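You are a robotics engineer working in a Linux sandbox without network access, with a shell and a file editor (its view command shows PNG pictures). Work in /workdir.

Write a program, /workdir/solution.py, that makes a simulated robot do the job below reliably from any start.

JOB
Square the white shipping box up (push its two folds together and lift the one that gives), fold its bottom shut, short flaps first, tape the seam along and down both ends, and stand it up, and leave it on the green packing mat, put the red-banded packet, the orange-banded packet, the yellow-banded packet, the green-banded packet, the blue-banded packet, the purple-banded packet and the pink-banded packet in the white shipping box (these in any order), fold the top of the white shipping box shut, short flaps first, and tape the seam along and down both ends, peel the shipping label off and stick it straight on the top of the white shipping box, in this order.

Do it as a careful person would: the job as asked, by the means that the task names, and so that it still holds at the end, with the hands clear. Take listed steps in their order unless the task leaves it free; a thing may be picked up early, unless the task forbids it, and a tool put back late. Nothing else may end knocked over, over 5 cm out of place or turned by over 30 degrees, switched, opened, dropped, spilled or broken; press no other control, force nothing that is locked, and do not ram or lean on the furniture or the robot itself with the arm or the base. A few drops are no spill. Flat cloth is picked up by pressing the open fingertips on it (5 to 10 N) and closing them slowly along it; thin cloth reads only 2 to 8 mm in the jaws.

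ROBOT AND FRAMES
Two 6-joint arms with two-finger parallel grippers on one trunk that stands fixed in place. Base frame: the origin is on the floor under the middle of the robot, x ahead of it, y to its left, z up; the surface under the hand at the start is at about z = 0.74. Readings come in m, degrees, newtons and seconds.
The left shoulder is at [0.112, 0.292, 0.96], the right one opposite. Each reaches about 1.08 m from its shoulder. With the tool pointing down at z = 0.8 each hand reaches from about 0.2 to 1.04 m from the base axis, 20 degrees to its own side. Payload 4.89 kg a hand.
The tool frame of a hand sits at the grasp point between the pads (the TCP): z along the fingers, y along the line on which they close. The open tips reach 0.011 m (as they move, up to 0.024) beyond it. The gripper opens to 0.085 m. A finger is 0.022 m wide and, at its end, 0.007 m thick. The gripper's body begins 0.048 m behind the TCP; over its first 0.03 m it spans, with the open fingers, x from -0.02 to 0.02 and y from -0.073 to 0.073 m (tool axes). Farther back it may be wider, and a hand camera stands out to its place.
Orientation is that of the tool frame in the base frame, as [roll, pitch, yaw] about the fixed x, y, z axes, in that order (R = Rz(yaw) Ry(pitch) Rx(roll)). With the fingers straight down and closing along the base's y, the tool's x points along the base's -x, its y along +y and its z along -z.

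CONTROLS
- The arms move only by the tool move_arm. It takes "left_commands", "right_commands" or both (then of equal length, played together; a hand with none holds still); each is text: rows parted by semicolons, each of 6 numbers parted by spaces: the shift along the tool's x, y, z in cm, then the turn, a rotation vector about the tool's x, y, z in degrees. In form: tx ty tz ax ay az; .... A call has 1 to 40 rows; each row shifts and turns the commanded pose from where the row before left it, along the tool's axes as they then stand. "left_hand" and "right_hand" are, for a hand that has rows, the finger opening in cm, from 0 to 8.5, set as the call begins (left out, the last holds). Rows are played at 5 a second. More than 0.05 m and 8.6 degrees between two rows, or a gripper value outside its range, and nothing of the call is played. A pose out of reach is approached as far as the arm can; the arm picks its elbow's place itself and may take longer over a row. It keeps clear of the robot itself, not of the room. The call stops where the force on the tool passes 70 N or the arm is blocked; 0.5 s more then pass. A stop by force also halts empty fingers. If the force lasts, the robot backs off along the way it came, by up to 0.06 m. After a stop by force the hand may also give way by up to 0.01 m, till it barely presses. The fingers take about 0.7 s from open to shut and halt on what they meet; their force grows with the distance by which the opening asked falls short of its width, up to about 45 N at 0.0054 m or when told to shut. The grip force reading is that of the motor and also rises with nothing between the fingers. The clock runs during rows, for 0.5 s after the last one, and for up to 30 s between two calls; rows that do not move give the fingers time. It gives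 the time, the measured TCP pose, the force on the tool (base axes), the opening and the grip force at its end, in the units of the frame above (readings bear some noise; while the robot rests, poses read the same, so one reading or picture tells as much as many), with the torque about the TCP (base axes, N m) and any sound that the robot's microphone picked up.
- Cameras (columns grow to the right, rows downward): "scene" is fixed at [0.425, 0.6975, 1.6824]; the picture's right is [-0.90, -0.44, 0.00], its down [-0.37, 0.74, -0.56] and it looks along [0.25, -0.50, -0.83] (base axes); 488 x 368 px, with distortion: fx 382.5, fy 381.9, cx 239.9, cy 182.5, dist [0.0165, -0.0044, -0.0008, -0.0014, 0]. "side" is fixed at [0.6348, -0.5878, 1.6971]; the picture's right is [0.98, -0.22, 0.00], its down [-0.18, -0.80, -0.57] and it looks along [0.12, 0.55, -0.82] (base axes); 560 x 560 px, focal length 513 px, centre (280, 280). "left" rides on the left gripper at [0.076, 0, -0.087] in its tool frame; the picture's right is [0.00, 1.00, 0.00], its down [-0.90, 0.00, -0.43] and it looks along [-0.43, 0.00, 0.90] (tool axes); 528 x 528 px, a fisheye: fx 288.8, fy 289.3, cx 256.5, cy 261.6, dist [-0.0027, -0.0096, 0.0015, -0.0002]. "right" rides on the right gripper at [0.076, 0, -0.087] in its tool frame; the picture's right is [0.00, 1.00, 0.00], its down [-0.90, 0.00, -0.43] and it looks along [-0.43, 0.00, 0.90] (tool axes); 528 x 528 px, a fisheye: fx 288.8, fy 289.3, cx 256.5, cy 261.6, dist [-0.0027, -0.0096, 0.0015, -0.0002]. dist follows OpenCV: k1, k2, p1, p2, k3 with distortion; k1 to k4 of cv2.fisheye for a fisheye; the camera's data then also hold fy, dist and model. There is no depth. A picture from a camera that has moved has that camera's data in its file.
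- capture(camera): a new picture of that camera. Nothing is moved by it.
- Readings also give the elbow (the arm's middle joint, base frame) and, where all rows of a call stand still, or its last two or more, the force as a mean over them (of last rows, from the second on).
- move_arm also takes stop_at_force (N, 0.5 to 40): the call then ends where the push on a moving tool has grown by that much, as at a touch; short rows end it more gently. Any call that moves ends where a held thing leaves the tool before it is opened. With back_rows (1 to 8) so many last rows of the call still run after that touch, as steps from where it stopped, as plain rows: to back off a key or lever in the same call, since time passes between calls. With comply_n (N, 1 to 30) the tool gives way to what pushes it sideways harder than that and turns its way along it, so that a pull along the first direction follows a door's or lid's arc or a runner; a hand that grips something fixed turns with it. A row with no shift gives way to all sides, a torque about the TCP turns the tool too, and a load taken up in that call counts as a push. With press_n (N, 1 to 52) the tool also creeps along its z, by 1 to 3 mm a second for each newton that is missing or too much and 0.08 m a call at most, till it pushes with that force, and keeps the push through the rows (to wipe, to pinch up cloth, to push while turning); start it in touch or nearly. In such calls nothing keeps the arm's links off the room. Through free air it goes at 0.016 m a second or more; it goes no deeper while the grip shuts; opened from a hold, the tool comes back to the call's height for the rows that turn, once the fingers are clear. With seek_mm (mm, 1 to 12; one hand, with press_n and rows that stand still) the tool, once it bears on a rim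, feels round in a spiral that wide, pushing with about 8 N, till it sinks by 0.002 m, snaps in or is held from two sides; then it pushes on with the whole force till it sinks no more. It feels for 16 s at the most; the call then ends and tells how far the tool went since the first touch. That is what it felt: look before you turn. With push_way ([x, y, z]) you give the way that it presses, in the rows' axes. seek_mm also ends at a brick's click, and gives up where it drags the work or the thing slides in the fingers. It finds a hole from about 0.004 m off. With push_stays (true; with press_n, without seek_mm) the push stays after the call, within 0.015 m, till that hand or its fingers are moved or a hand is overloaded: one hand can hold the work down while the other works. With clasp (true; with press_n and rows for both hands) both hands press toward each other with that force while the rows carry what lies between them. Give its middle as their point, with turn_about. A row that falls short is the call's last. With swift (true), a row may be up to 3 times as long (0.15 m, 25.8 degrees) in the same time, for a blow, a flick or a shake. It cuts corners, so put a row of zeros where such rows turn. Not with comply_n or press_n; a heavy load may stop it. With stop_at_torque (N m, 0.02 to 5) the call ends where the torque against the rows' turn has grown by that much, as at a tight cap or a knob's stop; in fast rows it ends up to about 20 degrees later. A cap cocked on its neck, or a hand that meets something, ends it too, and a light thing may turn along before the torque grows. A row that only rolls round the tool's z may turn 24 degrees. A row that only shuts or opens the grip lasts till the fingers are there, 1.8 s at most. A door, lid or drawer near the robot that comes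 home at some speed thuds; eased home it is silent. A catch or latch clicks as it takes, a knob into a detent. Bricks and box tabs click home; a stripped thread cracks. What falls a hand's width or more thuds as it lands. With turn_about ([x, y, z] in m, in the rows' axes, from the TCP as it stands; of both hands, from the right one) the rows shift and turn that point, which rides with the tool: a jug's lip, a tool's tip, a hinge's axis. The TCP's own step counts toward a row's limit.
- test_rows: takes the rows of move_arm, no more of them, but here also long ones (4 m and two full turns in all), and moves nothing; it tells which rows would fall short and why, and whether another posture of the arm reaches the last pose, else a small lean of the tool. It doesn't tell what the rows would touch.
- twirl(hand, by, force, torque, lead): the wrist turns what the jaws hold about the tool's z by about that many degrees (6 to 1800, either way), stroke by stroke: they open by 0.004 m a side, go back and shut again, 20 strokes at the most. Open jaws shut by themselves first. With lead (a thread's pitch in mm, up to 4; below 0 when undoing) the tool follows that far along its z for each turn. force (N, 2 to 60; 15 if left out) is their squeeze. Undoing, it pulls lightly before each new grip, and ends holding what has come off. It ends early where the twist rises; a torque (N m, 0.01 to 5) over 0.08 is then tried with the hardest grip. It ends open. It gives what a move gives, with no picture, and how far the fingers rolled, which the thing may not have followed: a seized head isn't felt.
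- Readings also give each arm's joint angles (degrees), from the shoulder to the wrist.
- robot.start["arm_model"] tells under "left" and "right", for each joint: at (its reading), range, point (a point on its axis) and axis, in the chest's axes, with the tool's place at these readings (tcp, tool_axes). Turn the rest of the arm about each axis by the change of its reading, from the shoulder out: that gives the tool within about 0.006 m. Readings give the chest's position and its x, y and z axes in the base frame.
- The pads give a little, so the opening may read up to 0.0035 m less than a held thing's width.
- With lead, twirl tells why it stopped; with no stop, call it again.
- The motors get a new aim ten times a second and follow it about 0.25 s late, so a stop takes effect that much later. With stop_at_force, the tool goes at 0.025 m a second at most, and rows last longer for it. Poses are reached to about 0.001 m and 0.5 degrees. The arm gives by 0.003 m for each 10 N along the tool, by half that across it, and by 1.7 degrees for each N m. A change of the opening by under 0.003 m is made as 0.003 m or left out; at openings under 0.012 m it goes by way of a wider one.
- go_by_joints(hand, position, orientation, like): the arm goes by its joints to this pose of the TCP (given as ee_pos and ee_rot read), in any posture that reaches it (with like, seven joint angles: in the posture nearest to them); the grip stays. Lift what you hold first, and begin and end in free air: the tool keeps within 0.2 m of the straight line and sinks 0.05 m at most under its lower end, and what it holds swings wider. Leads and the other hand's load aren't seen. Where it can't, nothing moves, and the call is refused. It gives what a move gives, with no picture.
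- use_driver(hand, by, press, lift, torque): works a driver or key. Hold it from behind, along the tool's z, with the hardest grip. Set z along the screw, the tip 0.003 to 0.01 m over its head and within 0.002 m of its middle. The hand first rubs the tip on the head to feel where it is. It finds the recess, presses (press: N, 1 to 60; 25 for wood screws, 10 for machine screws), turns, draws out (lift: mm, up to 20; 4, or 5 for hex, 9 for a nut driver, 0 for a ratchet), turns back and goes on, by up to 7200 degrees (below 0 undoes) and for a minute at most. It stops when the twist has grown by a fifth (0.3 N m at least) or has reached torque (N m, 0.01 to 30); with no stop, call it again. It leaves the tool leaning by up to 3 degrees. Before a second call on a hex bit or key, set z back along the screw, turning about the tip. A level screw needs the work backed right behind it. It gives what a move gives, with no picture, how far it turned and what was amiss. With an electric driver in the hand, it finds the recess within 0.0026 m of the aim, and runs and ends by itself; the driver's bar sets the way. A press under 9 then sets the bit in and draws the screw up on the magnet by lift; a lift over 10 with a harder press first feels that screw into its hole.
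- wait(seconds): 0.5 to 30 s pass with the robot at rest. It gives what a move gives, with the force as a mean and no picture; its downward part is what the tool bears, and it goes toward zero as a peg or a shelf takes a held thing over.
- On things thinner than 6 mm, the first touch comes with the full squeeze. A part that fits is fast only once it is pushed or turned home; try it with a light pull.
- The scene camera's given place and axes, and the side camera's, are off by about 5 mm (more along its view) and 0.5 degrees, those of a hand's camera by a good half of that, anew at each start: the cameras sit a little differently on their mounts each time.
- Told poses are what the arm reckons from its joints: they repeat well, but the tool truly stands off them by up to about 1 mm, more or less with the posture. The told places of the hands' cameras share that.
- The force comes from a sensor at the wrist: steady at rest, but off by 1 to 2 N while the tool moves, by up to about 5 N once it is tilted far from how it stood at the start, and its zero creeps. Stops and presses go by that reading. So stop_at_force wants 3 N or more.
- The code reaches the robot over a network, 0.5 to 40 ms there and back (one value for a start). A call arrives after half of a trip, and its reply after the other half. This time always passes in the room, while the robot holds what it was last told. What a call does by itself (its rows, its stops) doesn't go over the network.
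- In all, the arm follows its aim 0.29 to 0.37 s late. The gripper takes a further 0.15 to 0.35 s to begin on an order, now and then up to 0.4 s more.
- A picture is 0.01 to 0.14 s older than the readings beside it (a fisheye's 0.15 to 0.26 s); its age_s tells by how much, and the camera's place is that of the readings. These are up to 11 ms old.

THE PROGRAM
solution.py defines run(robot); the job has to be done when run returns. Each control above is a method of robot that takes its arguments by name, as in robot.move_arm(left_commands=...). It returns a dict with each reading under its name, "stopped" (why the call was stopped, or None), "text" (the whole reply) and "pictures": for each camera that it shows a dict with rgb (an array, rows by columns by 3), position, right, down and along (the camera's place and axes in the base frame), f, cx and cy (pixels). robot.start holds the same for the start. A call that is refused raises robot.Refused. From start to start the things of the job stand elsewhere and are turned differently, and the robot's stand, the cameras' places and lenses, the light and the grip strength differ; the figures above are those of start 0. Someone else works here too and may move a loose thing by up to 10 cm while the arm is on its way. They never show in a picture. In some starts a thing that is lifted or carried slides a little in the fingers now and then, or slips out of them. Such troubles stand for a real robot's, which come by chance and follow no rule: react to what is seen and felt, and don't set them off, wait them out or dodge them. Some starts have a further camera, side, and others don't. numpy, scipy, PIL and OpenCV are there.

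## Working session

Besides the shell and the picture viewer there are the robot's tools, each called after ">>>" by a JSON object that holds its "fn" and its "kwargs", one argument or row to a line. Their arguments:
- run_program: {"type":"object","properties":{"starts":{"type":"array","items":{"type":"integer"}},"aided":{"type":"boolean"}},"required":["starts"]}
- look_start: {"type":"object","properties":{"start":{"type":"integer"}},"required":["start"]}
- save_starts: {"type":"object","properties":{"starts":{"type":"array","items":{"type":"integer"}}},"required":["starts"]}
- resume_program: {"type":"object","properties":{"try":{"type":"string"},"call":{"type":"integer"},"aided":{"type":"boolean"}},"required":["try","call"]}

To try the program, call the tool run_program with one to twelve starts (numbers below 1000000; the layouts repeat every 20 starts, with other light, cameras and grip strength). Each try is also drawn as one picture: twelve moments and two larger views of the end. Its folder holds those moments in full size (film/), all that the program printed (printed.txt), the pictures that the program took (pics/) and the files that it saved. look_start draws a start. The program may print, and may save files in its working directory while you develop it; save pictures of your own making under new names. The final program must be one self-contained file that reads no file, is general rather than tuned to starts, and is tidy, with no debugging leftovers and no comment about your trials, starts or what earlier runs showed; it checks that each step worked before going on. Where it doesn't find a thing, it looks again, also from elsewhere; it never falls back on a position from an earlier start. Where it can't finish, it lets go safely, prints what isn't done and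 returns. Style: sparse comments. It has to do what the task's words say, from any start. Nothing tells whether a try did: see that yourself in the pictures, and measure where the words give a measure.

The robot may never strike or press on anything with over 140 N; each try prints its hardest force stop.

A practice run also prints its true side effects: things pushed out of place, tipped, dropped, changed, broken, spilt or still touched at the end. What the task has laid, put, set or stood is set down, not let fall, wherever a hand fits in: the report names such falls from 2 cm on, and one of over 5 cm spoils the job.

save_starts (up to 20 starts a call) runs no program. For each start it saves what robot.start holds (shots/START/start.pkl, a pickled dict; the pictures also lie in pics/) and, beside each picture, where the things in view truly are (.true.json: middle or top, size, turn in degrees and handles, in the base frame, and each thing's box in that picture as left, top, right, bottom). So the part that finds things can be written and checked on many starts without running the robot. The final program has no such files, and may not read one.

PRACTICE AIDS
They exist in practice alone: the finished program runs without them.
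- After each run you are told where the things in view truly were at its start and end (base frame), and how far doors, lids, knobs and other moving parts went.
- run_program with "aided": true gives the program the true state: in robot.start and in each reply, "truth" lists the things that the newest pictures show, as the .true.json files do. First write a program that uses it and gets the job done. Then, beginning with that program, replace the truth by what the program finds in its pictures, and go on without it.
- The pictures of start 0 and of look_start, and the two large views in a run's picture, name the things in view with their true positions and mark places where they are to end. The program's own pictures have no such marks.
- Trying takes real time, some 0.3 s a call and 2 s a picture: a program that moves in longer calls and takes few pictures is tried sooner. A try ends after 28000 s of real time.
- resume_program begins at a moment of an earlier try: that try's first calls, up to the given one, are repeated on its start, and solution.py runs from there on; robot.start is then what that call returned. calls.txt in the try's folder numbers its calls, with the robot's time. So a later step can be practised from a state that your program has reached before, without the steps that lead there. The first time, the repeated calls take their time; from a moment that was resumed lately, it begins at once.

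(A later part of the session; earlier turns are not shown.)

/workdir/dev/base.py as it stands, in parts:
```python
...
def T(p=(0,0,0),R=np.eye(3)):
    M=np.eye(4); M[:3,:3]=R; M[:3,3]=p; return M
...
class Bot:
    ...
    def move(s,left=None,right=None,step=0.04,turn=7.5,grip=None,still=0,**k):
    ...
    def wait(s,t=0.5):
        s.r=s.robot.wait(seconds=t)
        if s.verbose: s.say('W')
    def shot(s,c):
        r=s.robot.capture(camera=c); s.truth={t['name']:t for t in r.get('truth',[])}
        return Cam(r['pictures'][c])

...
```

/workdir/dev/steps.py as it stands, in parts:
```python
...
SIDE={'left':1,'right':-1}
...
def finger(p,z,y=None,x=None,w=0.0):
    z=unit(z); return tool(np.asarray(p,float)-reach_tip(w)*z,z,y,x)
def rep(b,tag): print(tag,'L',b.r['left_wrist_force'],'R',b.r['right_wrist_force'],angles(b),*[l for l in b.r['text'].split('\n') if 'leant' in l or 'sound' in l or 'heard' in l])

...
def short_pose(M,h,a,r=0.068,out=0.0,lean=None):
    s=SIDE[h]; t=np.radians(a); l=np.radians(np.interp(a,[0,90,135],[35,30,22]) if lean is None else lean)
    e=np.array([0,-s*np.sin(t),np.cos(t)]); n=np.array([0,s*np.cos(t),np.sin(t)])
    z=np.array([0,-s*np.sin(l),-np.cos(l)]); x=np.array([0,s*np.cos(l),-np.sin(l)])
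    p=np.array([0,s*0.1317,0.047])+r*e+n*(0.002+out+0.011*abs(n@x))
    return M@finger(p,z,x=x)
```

```bash
cd /workdir; ls; ls runs; cat dev/base.py
```

```text
dev
pics
runs
shots
solution.py
start0
v
002_start0
003_start4
004_start0
005_start0
006_start0
007_start0
008_start0
009_start0
010_start0
011_start0
012_start0
013_start0
014_start0
015_start0
import numpy as np, cv2
from scipy.spatial.transform import Rotation as Rot

def unit(v):
    v=np.asarray(v,float); return v/np.linalg.norm(v)
def rot(axis,deg): return Rot.from_rotvec(unit(axis)*np.radians(deg)).as_matrix()
X,Y,Z=np.eye(3)
def T(p=(0,0,0),R=np.eye(3)):
    M=np.eye(4); M[:3,:3]=R; M[:3,3]=p; return M
def inv(M): return T(-M[:3,:3].T@M[:3,3],M[:3,:3].T)
def ap(M,p): return np.asarray(p,float)@M[:3,:3].T+M[:3,3]
def tool(p,z,y=None,x=None):
    z=unit(z)
    if y is None: y=np.cross(z,x)
    y=unit(np.asarray(y,float)-z*np.dot(y,z))
    return T(p,np.c_[np.cross(y,z),y,z])
def between(A,B,s):
    rv=Rot.from_matrix(A[:3,:3].T@B[:3,:3]).as_rotvec()
    return T(A[:3,3]+(B[:3,3]-A[:3,3])*s,A[:3,:3]@Rot.from_rotvec(rv*s).as_matrix())
def gap(A,B):
    return np.linalg.norm(A[:3,3]-B[:3,3]),np.degrees(Rot.from_matrix(A[:3,:3].T@B[:3,:3]).magnitude())
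CAM=T([0.076,0,-0.087],Rot.from_matrix(np.array([[0,1,0],[-0.9025,0,-0.4306],[-0.4306,0,0.9025]]).T).as_matrix())
def looking(eye,target,up):
    z=unit(np.subtract(target,eye)); x=unit(np.cross(z,up))
    return T(eye,np.c_[x,np.cross(z,x),z])@inv(CAM)

class Cam:
    def __init__(s,d):
        s.d=d; s.rgb=d.get('rgb'); s.p=np.array(d['position'],float)
        s.R=Rot.from_matrix(np.c_[d['right'],d['down'],d['along']]).as_matrix()
        s.f=np.array([d['f'],d.get('fy',d['f'])]); s.c=np.array([d['cx'],d['cy']])
        s.model=d.get('model'); s.k=np.array(d.get('dist',[0]*5),float)
    def project(s,P):
        P=np.asarray(P,float); q=(P-s.p)@s.R
        if s.model=='fisheye':
            r=np.hypot(q[...,0],q[...,1])+1e-12; t=np.arctan2(r,q[...,2]); k=s.k; t2=t*t
            u=q[...,:2]*(t*(1+t2*(k[0]+t2*(k[1]+t2*(k[2]+t2*k[3]))))/r)[...,None]
        else:
            u=q[...,:2]/np.maximum(q[...,2:],1e-3); x,y=u[...,0],u[...,1]; r2=x*x+y*y; k=s.k
            g=1+r2*(k[0]+r2*(k[1]+r2*k[4]))
            u=np.stack([x*g+2*k[2]*x*y+k[3]*(r2+2*x*x),y*g+k[2]*(r2+2*y*y)+2*k[3]*x*y],-1)
        return u*s.f+s.c
    def ray(s,uv):
        u=(np.asarray(uv,float)-s.c)/s.f; k=s.k
        if s.model=='fisheye':
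            d=np.linalg.norm(u,axis=-1)+1e-12; t=d.copy()
            for _ in range(8):
                t2=t*t; t=d/(1+t2*(k[0]+t2*(k[1]+t2*(k[2]+t2*k[3]))))
            q=np.concatenate([u*(np.sin(t)/d)[...,None],np.cos(t)[...,None]],-1)
        else:
            v=cv2.undistortPoints(u.reshape(-1,1,2),np.eye(3),k).reshape(u.shape)
            q=np.concatenate([v,np.ones_like(v[...,:1])],-1); q/=np.linalg.norm(q,axis=-1,keepdims=True)
        return q@s.R.T
    def on_plane(s,uv,z,n=Z):
        d=s.ray(uv); return s.p+d*((z-s.p@n)/(d@n))[...,None]
    def ortho(s,M,xr,yr,res):
        xs=np.arange(xr[0],xr[1],res); ys=np.arange(yr[0],yr[1],res)
        g=np.stack([*np.meshgrid(xs,ys,indexing='ij'),np.zeros((len(xs),len(ys)))],-1)
        uv=s.project(ap(M,g)).astype(np.float32)
        return cv2.remap(s.rgb,uv[...,0],uv[...,1],cv2.INTER_CUBIC)

def load(path):
    import json
    from PIL import Image
    d=json.load(open(path.replace('.png','.json'))); d['rgb']=np.array(Image.open(path).convert('RGB')); return Cam(d)

class Bot:
    def __init__(s,robot):
        s.robot=robot; s.r=robot.start; s.cmd={h:s.pose(h) for h in('left','right')}; s.verbose=True
    def pose(s,h): return T(s.r[h+'_ee_pos'],Rot.from_euler('xyz',s.r[h+'_ee_rot'],degrees=True).as_matrix())
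    def force(s,h): return np.array(s.r[h+'_wrist_force'])
    def say(s,tag=''):
        r=s.r
        out='%s t=%.1f'%(tag,r['clock'])
        for h in('left','right'):
            out+=' | %s %s %s F%s M%s w%.1f'%(h[0].upper(),r[h+'_ee_pos'],r[h+'_ee_rot'],r[h+'_wrist_force'],r[h+'_torque'],r[h+'_gripper_width']*1000)
        ex=[l for l in r['text'].split('\n') if not l.startswith(('clock','left_','right_','chest')) and 'allow a turn' not in l]
        print(out,r['stopped'] or '',*ex)
    def move(s,left=None,right=None,step=0.04,turn=7.5,grip=None,still=0,**k):
        ways={h:([w] if isinstance(w,np.ndarray) else list(w)) for h,w in(('left',left),('right',right)) if w is not None}
        n=max(len(w) for w in ways.values())
        rows={h:[] for h in ways}; last={h:s.cmd[h] for h in ways}
        for i in range(n):
            to={h:w[min(i,len(w)-1)] for h,w in ways.items()}
            m=max(int(np.ceil(max(gap(last[h],to[h])[0]/step,gap(last[h],to[h])[1]/turn,1e-9))) for h in ways)
            for h in ways:
                rows[h]+=[between(last[h],to[h],(j+1)/m) for j in range(m)]; last[h]=to[h]
        for h in ways: rows[h]+=[rows[h][-1]]*still
        n=len(next(iter(rows.values())))
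        for a in range(0,n,40):
            args=dict(k)
            for h in ways:
                P=[s.cmd[h]]+rows[h][a:a+40]; txt=[]
                for A,B in zip(P,P[1:]):
                    D=inv(A)@B
                    txt.append(' '.join('%.4f'%v for v in[*D[:3,3]*100,*Rot.from_matrix(D[:3,:3]).as_rotvec(degrees=True)]))
                args[h+'_commands']=';'.join(txt); s.cmd[h]=P[-1]
                if grip and h in grip: args[h+'_hand']=grip[h]*100
            s.r=s.robot.move_arm(**args)
            if s.verbose: s.say()
            off=bool(s.r['stopped']) or 'out of reach' in s.r['text']
            if off:
                for h in ways: s.cmd[h]=s.pose(h)
                return False
        return True
    def go(s,h,M,grip=None,**k): return s.move(**{h:M},grip=None if grip is None else {h:grip},**k)
    def grip(s,h,w,still=3): return s.go(h,s.cmd[h],grip=w,still=still)
    def joints(s,h,M,like=None):
        k={} if like is None else {'like':list(like)}
        s.r=s.robot.go_by_joints(hand=h,position=M[:3,3].tolist(),orientation=Rot.from_matrix(M[:3,:3]).as_euler('xyz',degrees=True).tolist(),**k)
        s.cmd[h]=s.pose(h)
        if s.verbose: s.say('J')
    def wait(s,t=0.5):
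        s.r=s.robot.wait(seconds=t)
        if s.verbose: s.say('W')
    def shot(s,c):
        r=s.robot.capture(camera=c); s.truth={t['name']:t for t in r.get('truth',[])}
        return Cam(r['pictures'][c])

def tell(b,all=False):
    out=[]
    for t in b.r.get('truth',[]):
        n=t['name'].replace('white shipping box','').strip()
        if 'now' in t: out.append('%s=%.0f'%(''.join(w[0] for w in n.split()).upper(),t['now']))
        elif n=='': out.append('box %s yaw %s tilt %s size %s'%(t['centre'],t['yaw'],t['tilt'],t['size']))
        elif all or not any(w in n for w in('packet','mat','inside','label','gun')): out.append(str({k:v for k,v in t.items() if k!='box'}))
    print('    ',' '.join(out))

def state(b):
    out={}
    for t in b.r.get('truth',[]):
        n=t['name'].replace('white shipping box','').strip()
        if 'now' in t: out[''.join(w[0] for w in n.split()).upper()+('k' if n.startswith('back') else '')]=t
        elif n=='': out['box']=t
    return out
def angles(b):
    s=state(b); o=' '.join('%s=%.0f'%(k,t['now']) for k,t in sorted(s.items()) if 'now' in t and abs(t['now'])>0.6)
    if 'box' in s: o+=' box %s %s %s'%(s['box']['centre'],s['box']['yaw'],s['box']['tilt'])
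    return o+(' STOP '+b.r['stopped'][:60] if b.r['stopped'] else '')+(' REACH'+b.r['text'].split('as the arm can')[1][:90] if 'out of reach' in b.r['text'] else '')
```

```bash
cd /workdir; cat dev/steps.py; cat dev/kin.py; cat solution.py; cat dev/mont.py; cat runs/015_start0/calls.txt | cut -c1-200
```

```text
from base import *
from kin import *
TABLE=0.74
HA,HB,HC=0.1335,0.0885,0.0505
FLAP=0.086
SIDE={'left':1,'right':-1}
def reach_tip(w): return 0.024-0.013*(w/0.085)**2.2
def finger(p,z,y=None,x=None,w=0.0):
    z=unit(z); return tool(np.asarray(p,float)-reach_tip(w)*z,z,y,x)
def rep(b,tag): print(tag,'L',b.r['left_wrist_force'],'R',b.r['right_wrist_force'],angles(b),*[l for l in b.r['text'].split('\n') if 'leant' in l or 'sound' in l or 'heard' in l])

def square(b,F,hold=12):
    def edge(y,h,a,s):
        a=np.radians(a); z=np.array([0,s*np.sin(a),-np.cos(a)]); n=np.array([0,s*np.cos(a),np.sin(a)])
        return F@finger(np.array([0,y,h])-0.007*n,z,Y)
    def at(a,pre,rad=0):
        t=np.radians(a); al=np.interp(a,[15,50,90],[10,20,35])
        return (edge(0.13-pre,0.0035+0.014*max(0,np.sin(np.radians(al))-0.17),al,-1),
                edge(-0.13-(0.17-rad)*np.cos(t)+pre,0.004+(0.17-rad)*np.sin(t),10,1))
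    b.move(edge(0.142,0.11,10,-1),edge(-0.312,0.11,10,1),grip={'left':0,'right':0})
    b.move(edge(0.14,0.0035,10,-1),edge(-0.31,0.010,10,1),step=0.02)
    b.move(*at(2,0.014),step=0.005)
    W=[at(*v) for v in((6,.014,0),(12,.012,0),(20,.008,0),(30,.005,0),(40,.004,0),(50,.003,0.002),(60,0.002,0.004),(70,0.001,0.006),(80,0.001,0.008),(88,0,0.009))]
    b.move(*zip(*W),step=0.015); rep(b,88)
    b.go('left',[F@T([0,0.06,0.06])@inv(F)@b.cmd['left'],edge(0.28,0.2,10,-1)])
    b.go('right',[at(a,0,r)[1] for a,r in((100,.009),(110,.010),(120,.011),(128,.011),(134,.011))],step=0.012); rep(b,134)
    b.wait(hold)
    b.go('right',T([0,0,0.08])@b.cmd['right'],step=0.006); rep(b,'up')

def clasp_pose(M,h,out,d,lean=55,w=0.05,off=0.02):
    s=SIDE[h]; inw=-s*M[:3,1]; a=np.radians(lean)
    z=np.cos(a)*d+np.sin(a)*inw; n=np.cos(a)*inw-np.sin(a)*d
    p=M[:3,3]-inw*(HA+out)-off*d-0.011*n
    return finger(p,z,x=-n,w=w)

def tumble(b,M0,to,half0,half1,yaw=0):
    d0=unit(np.cross(M0[:3,1],Z)-Z); ax=M0[:3,1]
    pose=lambda out:{h:clasp_pose(M0,h,out,d0) for h in SIDE}
    b.move(**{h:T([0,0,0.13])@P for h,P in pose(0.04).items()},grip={'left':0.05,'right':0.05}); rep(b,'over')
    b.move(**pose(0.025)); rep(b,'beside')
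    b.move(**pose(-0.005),step=0.008,still=2); rep(b,'clasp')
    H={h:inv(M0)@P for h,P in pose(-0.005).items()}
    Ms=[]
    for a,lift in [(0,0.008)]+[(a,0.008) for a in range(6,91,6)]+[(90,-0.001)]:
        t=np.radians(a); p=M0[:3,3]+(np.r_[to,0]-M0[:3,3])*a/90; p[2]=TABLE+half0*np.cos(t)+half1*np.sin(t)+lift
        Ms.append(T(p,rot(Z,yaw*a/90)@rot(ax,a)@M0[:3,:3]))
    b.move(**{h:[M@H[h] for M in Ms] for h in SIDE},step=0.015,turn=4,still=2); rep(b,'turned')
    M1=T([0,0,0.001])@Ms[-1]
    b.move(**{h:M1@inv(M0)@P for h,P in pose(0.03).items()},step=0.01)
    b.move(**{h:T([0,0,0.2])@b.cmd[h] for h in SIDE}); rep(b,'free')
    return M1

def short_pose(M,h,a,r=0.068,out=0.0,lean=None):
    s=SIDE[h]; t=np.radians(a); l=np.radians(np.interp(a,[0,90,135],[35,30,22]) if lean is None else lean)
    e=np.array([0,-s*np.sin(t),np.cos(t)]); n=np.array([0,s*np.cos(t),np.sin(t)])
    z=np.array([0,-s*np.sin(l),-np.cos(l)]); x=np.array([0,s*np.cos(l),-np.sin(l)])
    p=np.array([0,s*0.1317,0.047])+r*e+n*(0.002+out+0.011*abs(n@x))
    return M@finger(p,z,x=x)
from base import *
class Kin:
    def __init__(s,m,chest):
        keep=[0,1,3,4,5,6]
        s.at=np.array(m['at'])[keep]; s.lim=np.array(m['range'])[keep]
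        s.pt=np.array(m['point'])[keep]+chest; s.ax=np.array([unit(m['axis'][i]) for i in keep])
        s.M=T(np.array(m['tcp'])+chest,Rot.from_matrix(np.array(m['tool_axes']).T).as_matrix())
        s.K=[np.array([[0,-a[2],a[1]],[a[2],0,-a[0]],[-a[1],a[0],0]]) for a in s.ax]
    def fk(s,q,full=False):
        A=np.eye(4); P=[];W=[]
        for i,t in enumerate(np.radians(q-s.at)):
            P.append(A[:3,:3]@s.pt[i]+A[:3,3]); W.append(A[:3,:3]@s.ax[i])
            R=np.eye(3)+np.sin(t)*s.K[i]+(1-np.cos(t))*s.K[i]@s.K[i]
            A=A@T(s.pt[i]-R@s.pt[i],R)
        return (A@s.M,np.array(P),np.array(W)) if full else A@s.M
    def ik(s,M,q,it=30):
        q=np.array(q,float)
        for _ in range(it):
            A,P,W=s.fk(q,True)
            e=np.r_[M[:3,3]-A[:3,3],0.3*cv2.Rodrigues(M[:3,:3]@A[:3,:3].T)[0].ravel()]
            if np.abs(e).max()<1e-4: return q,True
            J=np.r_[np.cross(W,A[:3,3]-P).T,0.3*W.T]
            d=J.T@np.linalg.solve(J@J.T+1e-5*np.eye(6),e)
            q+=np.degrees(d)*min(1,0.4/np.abs(d).max())
        return q,False
    def margin(s,q): return np.minimum(q-s.lim[:,0],s.lim[:,1]-q)
def kins(start): return {h:Kin(start['arm_model'][h],np.array(start['chest position'])) for h in('left','right')}
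def q_of(r,h): return np.array(r[h+'_joint angles'])[[0,1,3,4,5,6]]
import sys; sys.path.insert(0,'/workdir/dev')
from steps import *
def run(robot):
    b=Bot(robot); b.verbose=False
    square(b,T([0.74,0.135,TABLE]))
    s=state(b); w=s['RW']['pivot']
    M=T([w[0],w[1]+0.13,TABLE+HB],np.c_[Z,Y,-X])
    M=tumble(b,M,[0.68,0.03],HB,HC+FLAP)
    b.shot('side')
    b.move(**{h:T([0,0,0.05])@short_pose(M,h,0,out=0.04) for h in SIDE},grip={'left':0,'right':0}); rep(b,'over')
    b.move(**{h:short_pose(M,h,0,out=0.005) for h in SIDE},still=2); rep(b,0)
    cur=0
    for a in (20,45,90,110,130):
        b.move(**{h:[short_pose(M,h,v) for v in np.linspace(cur,a,5)[1:]] for h in SIDE},still=2); rep(b,a); cur=a
    b.shot('side')
    for a in (120,110,100,90,80,70):
        b.move(**{h:short_pose(M,h,a) for h in SIDE},still=2); rep(b,a)
import sys,glob
from PIL import Image, ImageDraw
def mont(files,out,cols=3,size=600,crop=None):
    ims=[Image.open(f).convert('RGB') for f in files]
    if crop: ims=[i.crop(crop) for i in ims]
    h=max(int(i.size[1]*size/i.size[0]) for i in ims)
    W=Image.new('RGB',(size*min(cols,len(ims)),h*((len(ims)+cols-1)//cols)))
    for k,(i,f) in enumerate(zip(ims,files)):
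        j=i.resize((size,int(i.size[1]*size/i.size[0])),Image.LANCZOS); ImageDraw.Draw(j).text((3,3),f.split('/')[-1],fill=(255,255,0))
        W.paste(j,((k%cols)*size,(k//cols)*h))
    W.save(out)
if __name__=='__main__':
    run=sorted(glob.glob('/workdir/runs/%s*'%sys.argv[1]))[-1] if sys.argv[1]!='last' else sorted(glob.glob('/workdir/runs/*'))[-1]
    fs=[f for f in sorted(glob.glob(run+'/pics/*.png')) if not f.split('/')[-1].startswith('000_')]
    sel=sys.argv[2] if len(sys.argv)>2 else ':'
    fs=eval('fs[%s]'%sel) if ':' in sel else [fs[int(i)] for i in sel.split(',')]
    mont(fs,'/workdir/v/m.png',int(sys.argv[3]) if len(sys.argv)>3 else 3,int(sys.argv[4]) if len(sys.argv)>4 else 500, eval(sys.argv[5]) if len(sys.argv)>5 else None)
    print(run,[f.split('/')[-1] for f in fs])
1 3.5 s move_arm
2 6.3 s move_arm
3 8.0 s move_arm
4 12.5 s move_arm
5 14.8 s move_arm
6 18.1 s move_arm
7 30.6 s wait
8 34.1 s move_arm
9 38.2 s move_arm
10 39.8 s move_arm
11 41.7 s move_arm
12 49.2 s move_arm
13 50.7 s move_arm
14 52.6 s move_arm
15 52.6 s capture
16 54.7 s move_arm
17 56.2 s move_arm
18 58.1 s move_arm
19 60.1 s move_arm
20 62.0 s move_arm
21 63.9 s move_arm
22 65.8 s move_arm
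23 65.8 s capture
24 67.1 s move_arm
25 68.4 s move_arm
26 69.7 s move_arm
27 71.1 s move_arm
28 72.4 s move_arm
29 73.7 s move_arm
```

```bash
cd /workdir; ls runs/015_start0 runs/015_start0/pics start0/pics; cat runs/015_start0/printed.txt | cut -c1-260; cat shots/0/pics/000_scene.true.json | head -c 5000
```

```text
runs/015_start0:
calls.txt
film
film.png
pics
printed.txt
solution.py

runs/015_start0/pics:
000_left.json
000_left.png
000_right.json
000_right.png
000_scene.json
000_scene.png
000_side.json
000_side.png
021_side.json
021_side.png
032_side.json
032_side.png

start0/pics:
000_left.json
000_left.png
000_right.json
000_right.png
000_scene.json
000_scene.png
000_side.json
000_side.png
88 L [1.1, 7.5, -3.5] R [-0.4, -3.3, 15.2] LW=88 RW=88 box [0.74, 0.135, 0.743] -90.0 0
134 L [0.4, 0.1, -0.8] R [0.2, -1.9, 1.8] BWk=47 RW=133 box [0.74, 0.141, 0.742] -90.0 0
up L [-0.3, -0.1, -0.5] R [0.3, -1.2, -0.2] BWk=91 RW=89 box [0.74, 0.143, 0.742] -90.0 0
over L [1.8, 2.8, -4.0] R [1.0, -3.5, 3.1] LW=89 RW=89 box [0.74, 0.143, 0.742] -90.0 0
beside L [1.7, 3.2, -3.1] R [0.2, -2.9, 3.6] LW=89 RW=89 box [0.74, 0.143, 0.742] -90.0 0
clasp L [1.2, 17.9, -4.3] R [0.1, -17.9, 3.6] LW=90 RW=90 box [0.74, 0.144, 0.742] -90.0 0
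turned L [1.0, 18.5, -3.6] R [0.6, -16.1, 5.8] LW=89 RW=89 box [0.595, 0.032, 0.876] -90.0 90
free L [1.2, 3.0, -5.1] R [-0.3, -3.8, 2.4] LW=89 RW=89 box [0.595, 0.032, 0.876] -90.0 90
over L [1.0, 1.7, -1.9] R [0.2, -2.3, 2.4] LW=89 RW=89 box [0.595, 0.032, 0.876] -90.0 90
0 L [0.9, 1.3, -2.2] R [-0.3, -2.5, 2.6] LW=89 RW=89 box [0.595, 0.032, 0.876] -90.0 90
20 L [0.5, 5.1, -1.6] R [0.0, -6.5, 2.2] LBF=20 LW=89 RBF=19 RW=89 box [0.595, 0.032, 0.878] -90.0 90
45 L [0.6, 4.8, -1.0] R [0.0, -4.5, 4.1] LBF=44 LW=89 RBF=43 RW=89 box [0.595, 0.033, 0.876] -90.0 90
90 L [0.7, 3.0, 1.9] R [0.8, -4.2, 5.3] LBF=88 LW=89 RBF=88 RW=89 box [0.595, 0.033, 0.876] -90.0 90
110 L [0.8, 1.2, 2.4] R [0.4, -1.5, 5.6] LBF=107 LW=89 RBF=108 RW=89 box [0.595, 0.033, 0.876] -90.0 90
130 L [0.1, 0.0, 2.6] R [0.9, -0.3, 4.9] BWk=91 LBF=127 LW=89 RBF=128 RW=89 box [0.595, 0.033, 0.876] -90.0 90
120 L [0.7, -1.0, -0.1] R [-0.7, 0.6, 1.8] LBF=118 LW=89 RBF=120 RW=89 box [0.595, 0.033, 0.876] -90.0 90
110 L [0.4, -1.0, -0.8] R [-0.3, -0.1, 2.4] LBF=108 LW=89 RBF=110 RW=89 box [0.595, 0.033, 0.876] -90.0 90
100 L [0.7, 0.0, -0.9] R [-0.3, -1.2, 2.4] LBF=99 LW=89 RBF=100 RW=89 box [0.595, 0.033, 0.876] -90.0 90
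90 L [0.3, 1.7, -0.5] R [1.7, -2.1, 2.3] LBF=89 LW=89 RBF=89 RW=89 box [0.595, 0.033, 0.876] -90.0 90
80 L [1.3, 1.2, -1.2] R [-0.3, -2.1, 2.2] LBF=80 LW=89 RBF=79 RW=89 box [0.595, 0.033, 0.876] -90.0 90
70 L [0.3, 0.8, -1.9] R [-0.3, -2.6, 1.7] LBF=70 LW=89 RBF=69 RW=89 box [0.595, 0.033, 0.876] -90.0 90
{"time_s": 0.0, "things": [{"name": "white shipping box", "centre": [0.74, 0.135, 0.742], "size": [0.26, 0.101, 0.004], "yaw": -90.0, "tilt": 0, "foot_top_z": [0.74, 0.743], "box": [193, 176, 251, 223]}, {"name": "green packing mat", "top": [0.748, 0.05, 0.74], "size": [0.47, 0.345], "yaw": 90.0}, {"name": "red-banded packet", "centre": [0.609, 0.363, 0.75], "size": [0.094, 0.043, 0.02], "yaw": -157.0, "tilt": 0, "foot_top_z": [0.74, 0.761], "box": [218, 255, 254, 273]}, {"name": "white shipping box inside", "top": [0.695, 0.135, 0.828], "size": [0.248, 0.158], "yaw": -90.0}, {"name": "orange-banded packet", "centre": [0.72, 0.345, 0.75], "size": [0.094, 0.043, 0.02], "yaw": -92.0, "tilt": 0, "foot_top_z": [0.74, 0.761], "box": [186, 223, 215, 256]}, {"name": "yellow-banded packet", "centre": [0.846, 0.328, 0.75], "size": [0.094, 0.043, 0.02], "yaw": 8.0, "tilt": 0, "foot_top_z": [0.74, 0.761], "box": [146, 208, 179, 228]}, {"name": "green-banded packet", "centre": [0.919, 0.456, 0.75], "size": [0.094, 0.043, 0.02], "yaw": 60.0, "tilt": 0, "foot_top_z": [0.74, 0.761], "box": [98, 232, 134, 259]}, {"name": "blue-banded packet", "centre": [0.605, 0.477, 0.75], "size": [0.094, 0.043, 0.02], "yaw": -121.0, "tilt": 0, "foot_top_z": [0.74, 0.761], "box": [195, 286, 232, 320]}, {"name": "purple-banded packet", "centre": [0.745, 0.571, 0.75], "size": [0.094, 0.043, 0.02], "yaw": -177.0, "tilt": 0, "foot_top_z": [0.74, 0.761], "box": [126, 299, 168, 328]}, {"name": "pink-banded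 packet", "centre": [0.802, 0.459, 0.75], "size": [0.094, 0.043, 0.02], "yaw": -40.0, "tilt": 0, "foot_top_z": [0.74, 0.761], "box": [139, 246, 164, 281]}, {"name": "shipping label", "centre": [0.798, -0.415, 0.815], "size": [0.092, 0.12, 0.0], "yaw": -90.0, "tilt": 0, "foot_top_z": [0.815, 0.816], "box": [264, 39, 304, 63]}, {"name": "white shipping box back bottom flap", "centre": [0.646, -0.035, 0.752], "handles": [[0.611, -0.077, 0.752]], "moves": "turns", "axis": [0.0, -1.0, 0.0], "pivot": [0.689, -0.035, 0.752], "now": 0.0, "shut_open": [90.0, 0.0], "box": [252, 119, 309, 186]}, {"name": "white shipping box right bottom flap", "centre": [0.65, -0.08, 0.745], "handles": [[0.615, -0.053, 0.744]], "moves": "turns", "axis": [0.0, 1.0, -0.03], "pivot": [0.693, -0.08, 0.745], "now": -0.0, "shut_open": [90.0, 0.0]}, {"name": "white shipping box front bottom flap", "centre": [0.646, 0.135, 0.742], "handles": [[0.611, 0.177, 0.742]], "moves": "turns", "axis": [0.0, 1.0, 0.0], "pivot": [0.689, 0.135, 0.742], "now": 0.0, "shut_open": [90.0, 0.0], "box": [226, 167, 288, 234]}, {"name": "white shipping box back wall", "centre": [0.74, -0.035, 0.752], "moves": "turns", "axis": [-1.0, 0.0, 0.0], "pivot": [0.74, -0.165, 0.75], "now": 178.0, "shut_open": [90.0, 0.0], "box": [221, 109, 285, 177]}, {"name": "white shipping box right wall", "centre": [0.74, -0.08, 0.745], "moves": "turns", "axis": [-1.0, 0.0, 0.0], "pivot": [0.74, 0.005, 0.743], "now": 2.0, "shut_open": [90.0, 0.0]}]}
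```

View /workdir/start0/pics/000_side.png

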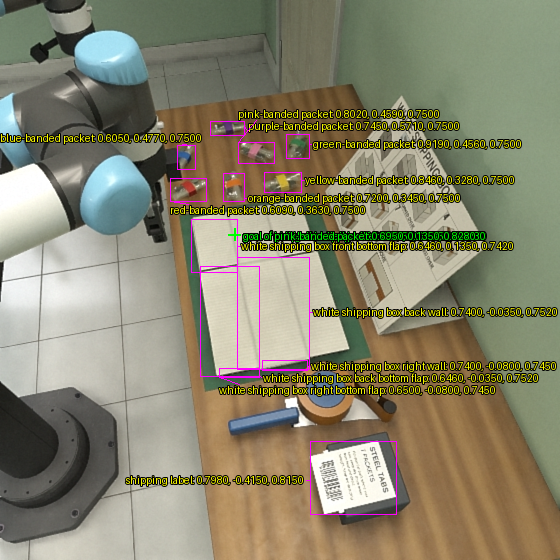

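```bash
cd /workdir; cat >> dev/steps.py <<'E'

def long_pose(M,h,sx,a,r=0.068,out=0.0,dy=0.0,lean=35):
    s=SIDE[h]; t=np.radians(a); l=np.radians(lean)
    e=np.array([-sx*np.sin(t),0,np.cos(t)]); n=np.array([sx*np.cos(t),0,np.sin(t)])
    z=np.array([0,-s*np.sin(l),-np.cos(l)]); y=np.array([0,np.cos(l),-s*np.sin(l)])
    p=np.array([sx*0.0867,s*dy,0.051])+r*e+n*(0.002+out+0.011*abs(n[0])+0.007*abs(n@y))
    return M@finger(p,z,y)
E
cat > solution.py <<'E'
import sys; sys.path.insert(0,'/workdir/dev')
from steps import *
def run(robot):
    b=Bot(robot); b.verbose=False
    print('arm_model' in robot.start)
    M=T([0.682,0.033,0.877])
    b.wait(8)
    for a in (110,100,95,90,85,80,70):
        b.move(**{h:short_pose(M,h,a) for h in SIDE},still=2); rep(b,a)
    b.move(**{h:T([0,SIDE[h]*0.05,0.12])@b.cmd[h] for h in SIDE}); rep(b,'up')
    b.wait(5); rep(b,'5s')
    b.shot('side')
    b.wait(20); rep(b,'25s')
    print([t for t in b.r['truth'] if 'flap' in t['name']][0])
E
```

```text
(no output)
```

>>> {"fn": "resume_program", "kwargs": {
  "try": "015_start0",
  "call": 22,
  "aided": true
}}

```text
start 0: the program ran to its end; ended at 111 s after 12 calls; force stops 0; side effects: none; picture: runs/016_start0/film.png
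truly, at the start (base frame, m): white shipping box middle [0.74, 0.135, 0.742], turned -90.0 degrees; green packing mat top [0.748, 0.05, 0.74], turned 90.0 degrees; red-banded packet middle [0.609, 0.363, 0.75], turned -157.0 degrees; white shipping box inside top [0.695, 0.135, 0.828], turned -90.0 degrees; orange-banded packet middle [0.72, 0.345, 0.75], turned -92.0 degrees; yellow-banded packet middle [0.846, 0.328, 0.75], turned 8.0 degrees; green-banded packet middle [0.919, 0.456, 0.75], turned 60.0 degrees; blue-banded packet middle [0.605, 0.477, 0.75], turned -121.0 degrees; purple-banded packet middle [0.745, 0.571, 0.75], turned -177.0 degrees; pink-banded packet middle [0.802, 0.459, 0.75], turned -40.0 degrees; shipping label middle [0.798, -0.415, 0.815], turned -90.0 degrees; white shipping box back bottom flap middle [0.646, -0.035, 0.752], turned to 0.0 degrees (shut 90.0, open 0.0); white shipping box right bottom flap middle [0.65, -0.08, 0.745], turned to -0.0 degrees (shut 90.0, open 0.0); white shipping box front bottom flap middle [0.646, 0.135, 0.742], turned to 0.0 degrees (shut 90.0, open 0.0); white shipping box back wall middle [0.74, -0.035, 0.752], turned to 178.0 degrees (shut 90.0, open 0.0); white shipping box right wall middle [0.74, -0.08, 0.745], turned to 2.0 degrees (shut 90.0, open 0.0)
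truly, at the end (base frame, m): white shipping box middle [0.595, 0.033, 0.876], turned -90.0 degrees; green packing mat top [0.748, 0.05, 0.74], turned 90.0 degrees; red-banded packet middle [0.609, 0.363, 0.75], turned -157.0 degrees; white shipping box inside top [0.682, 0.034, 0.921], turned -90.0 degrees; orange-banded packet middle [0.719, 0.348, 0.75], turned -92.0 degrees; yellow-banded packet middle [0.846, 0.328, 0.75], turned 8.0 degrees; green-banded packet middle [0.919, 0.456, 0.75], turned 60.0 degrees; blue-banded packet middle [0.605, 0.477, 0.75], turned -121.0 degrees; purple-banded packet middle [0.745, 0.571, 0.75], turned -177.0 degrees; pink-banded packet middle [0.802, 0.459, 0.75], turned -40.0 degrees; shipping label middle [0.798, -0.415, 0.815], turned -90.0 degrees; white shipping box right bottom flap middle [0.683, -0.058, 0.933], turned to 77.2 degrees (shut 90.0, open 0.0); white shipping box left bottom flap middle [0.681, 0.122, 0.933], turned to 76.5 degrees (shut 90.0, open 0.0); white shipping box back bottom flap middle [0.769, 0.03, 0.97], turned to 0.0 degrees (shut 90.0, open 0.0); white shipping box front bottom flap middle [0.595, 0.033, 0.97], turned to 0.0 degrees (shut 90.0, open 0.0); white shipping box right wall middle [0.683, -0.1, 0.876], turned to 88.6 degrees (shut 90.0, open 0.0)
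truly, parts that move: white shipping box back bottom flap turns from 90 (shut) to 0 (open) degrees: 0 at the start, 0 to 0 on the way, 0 at the end; white shipping box right bottom flap turns from 90 (shut) to 0 (open) degrees: -0 at the start, -0 to 128.5 on the way, 77.2 at the end; white shipping box front bottom flap turns from 90 (shut) to 0 (open) degrees: 0 at the start, 0 to 0 on the way, 0 at the end; white shipping box back wall turns from 90 (shut) to 0 (open) degrees: 178 at the start, 47 to 178 on the way, 91 at the end; white shipping box right wall turns from 90 (shut) to 0 (open) degrees: 2 at the start, 2 to 133 on the way, 88.6 at the end; white shipping box left wall turns from 90 (shut) to 0 (open) degrees: 2 at the start, 2 to 89.7 on the way, 88.6 at the end; white shipping box left bottom flap turns from 90 (shut) to 0 (open) degrees: 0 at the start, 0 to 127.4 on the way, 76.5 at the end; white shipping box left top flap turns from 90 (shut) to 0 (open) degrees: 0 at the start, 0 to 0 on the way, 0 at the end
True
110 L [0.0, -0.1, -0.6] R [-0.8, -2.0, 2.6] LBF=110 LW=89 RBF=110 RW=89 box [0.595, 0.033, 0.876] -90.0 90
100 L [1.0, 0.1, -1.3] R [0.5, -0.8, 3.2] LBF=101 LW=89 RBF=100 RW=89 box [0.595, 0.033, 0.876] -90.0 90
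95 L [0.5, 0.9, -1.2] R [-0.5, -1.6, 2.4] LBF=95 LW=89 RBF=95 RW=89 box [0.595, 0.033, 0.876] -90.0 90
90 L [1.3, 1.2, -1.0] R [0.0, -2.1, 2.7] LBF=90 LW=89 RBF=90 RW=89 box [0.595, 0.033, 0.876] -90.0 90
85 L [0.5, 1.2, -2.1] R [-1.0, -1.8, 1.8] LBF=85 LW=89 RBF=86 RW=89 box [0.595, 0.033, 0.876] -90.0 90
80 L [1.0, 0.5, -2.0] R [0.0, -1.8, 2.3] LBF=80 LW=89 RBF=80 RW=89 box [0.595, 0.033, 0.876] -90.0 90
70 L [0.7, 1.4, -2.1] R [0.1, -1.6, 1.4] LBF=76 LW=89 RBF=77 RW=89 box [0.595, 0.033, 0.876] -90.0 90
up L [0.5, 0.9, -2.1] R [0.1, -2.2, 1.1] LBF=76 RBF=77 RW=89 box [0.595, 0.033, 0.876] -90.0 90
5s L [0.3, 1.0, -1.9] R [0.2, -2.1, 1.1] LBF=76 RBF=77 RW=89 box [0.595, 0.033, 0.876] -90.0 90
25s L [0.6, 0.5, -2.0] R [0.3, -1.8, 1.2] LBF=76 RBF=77 RW=89 box [0.595, 0.033, 0.876] -90.0 90
{'name': 'white shipping box right bottom flap', 'centre': [0.683, -0.058, 0.933], 'handles': [[0.657, -0.023, 0.941]], 'moves': 'turns', 'axis': [-1.0, 0.02, 0.0], 'pivot': [0.682, -0.1, 0.923], 'now': 77.2, 'shut_open': [90.0, 0.0]}
```

```bash
cd /workdir; cat runs/016_start0/calls.txt | tail -14 | tr '\n' ' '
cat > solution.py <<'E'
import sys; sys.path.insert(0,'/workdir/dev')
from steps import *
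def run(robot):
    b=Bot(robot); b.verbose=False
    M=T([0.682,0.033,0.877])
    sx={'left':1,'right':-1}
    def P(a,out=0.0,up=0):
        return {h:T([0,0,up])@long_pose(M,h,sx[h],a,out=out,dy=np.interp(a,[0,35,80],[0,0,0.04])) for h in SIDE}
    b.move(**P(0,0.03,0.08)); rep(b,'over')
    b.move(**P(0,0.02)); rep(b,'beside')
    cur=0
    for a in (10,30,50,70,80,90,94,98):
        W=[P(v) for v in np.linspace(cur,a,4)[1:]]
        b.move(**{h:[w[h] for w in W] for h in SIDE},still=2,step=0.01); rep(b,a); cur=a
    b.shot('side')
    b.wait(15); rep(b,'held')
    for a in (90,80,70,60,50,40):
        b.move(**P(a),still=2); rep(b,a)
    b.move(**{h:T([0,SIDE[h]*0.05,0.1])@b.cmd[h] for h in SIDE}); rep(b,'up')
    b.shot('side')
E
```

```text
21 63.9 s move_arm 22 65.8 s move_arm 23 74.3 s wait 24 75.6 s move_arm 25 76.9 s move_arm 26 78.2 s move_arm 27 79.5 s move_arm 28 80.8 s move_arm 29 82.1 s move_arm 30 83.5 s move_arm 31 85.0 s move_arm 32 90.5 s wait 33 90.5 s capture 34 111.0 s wait 
```

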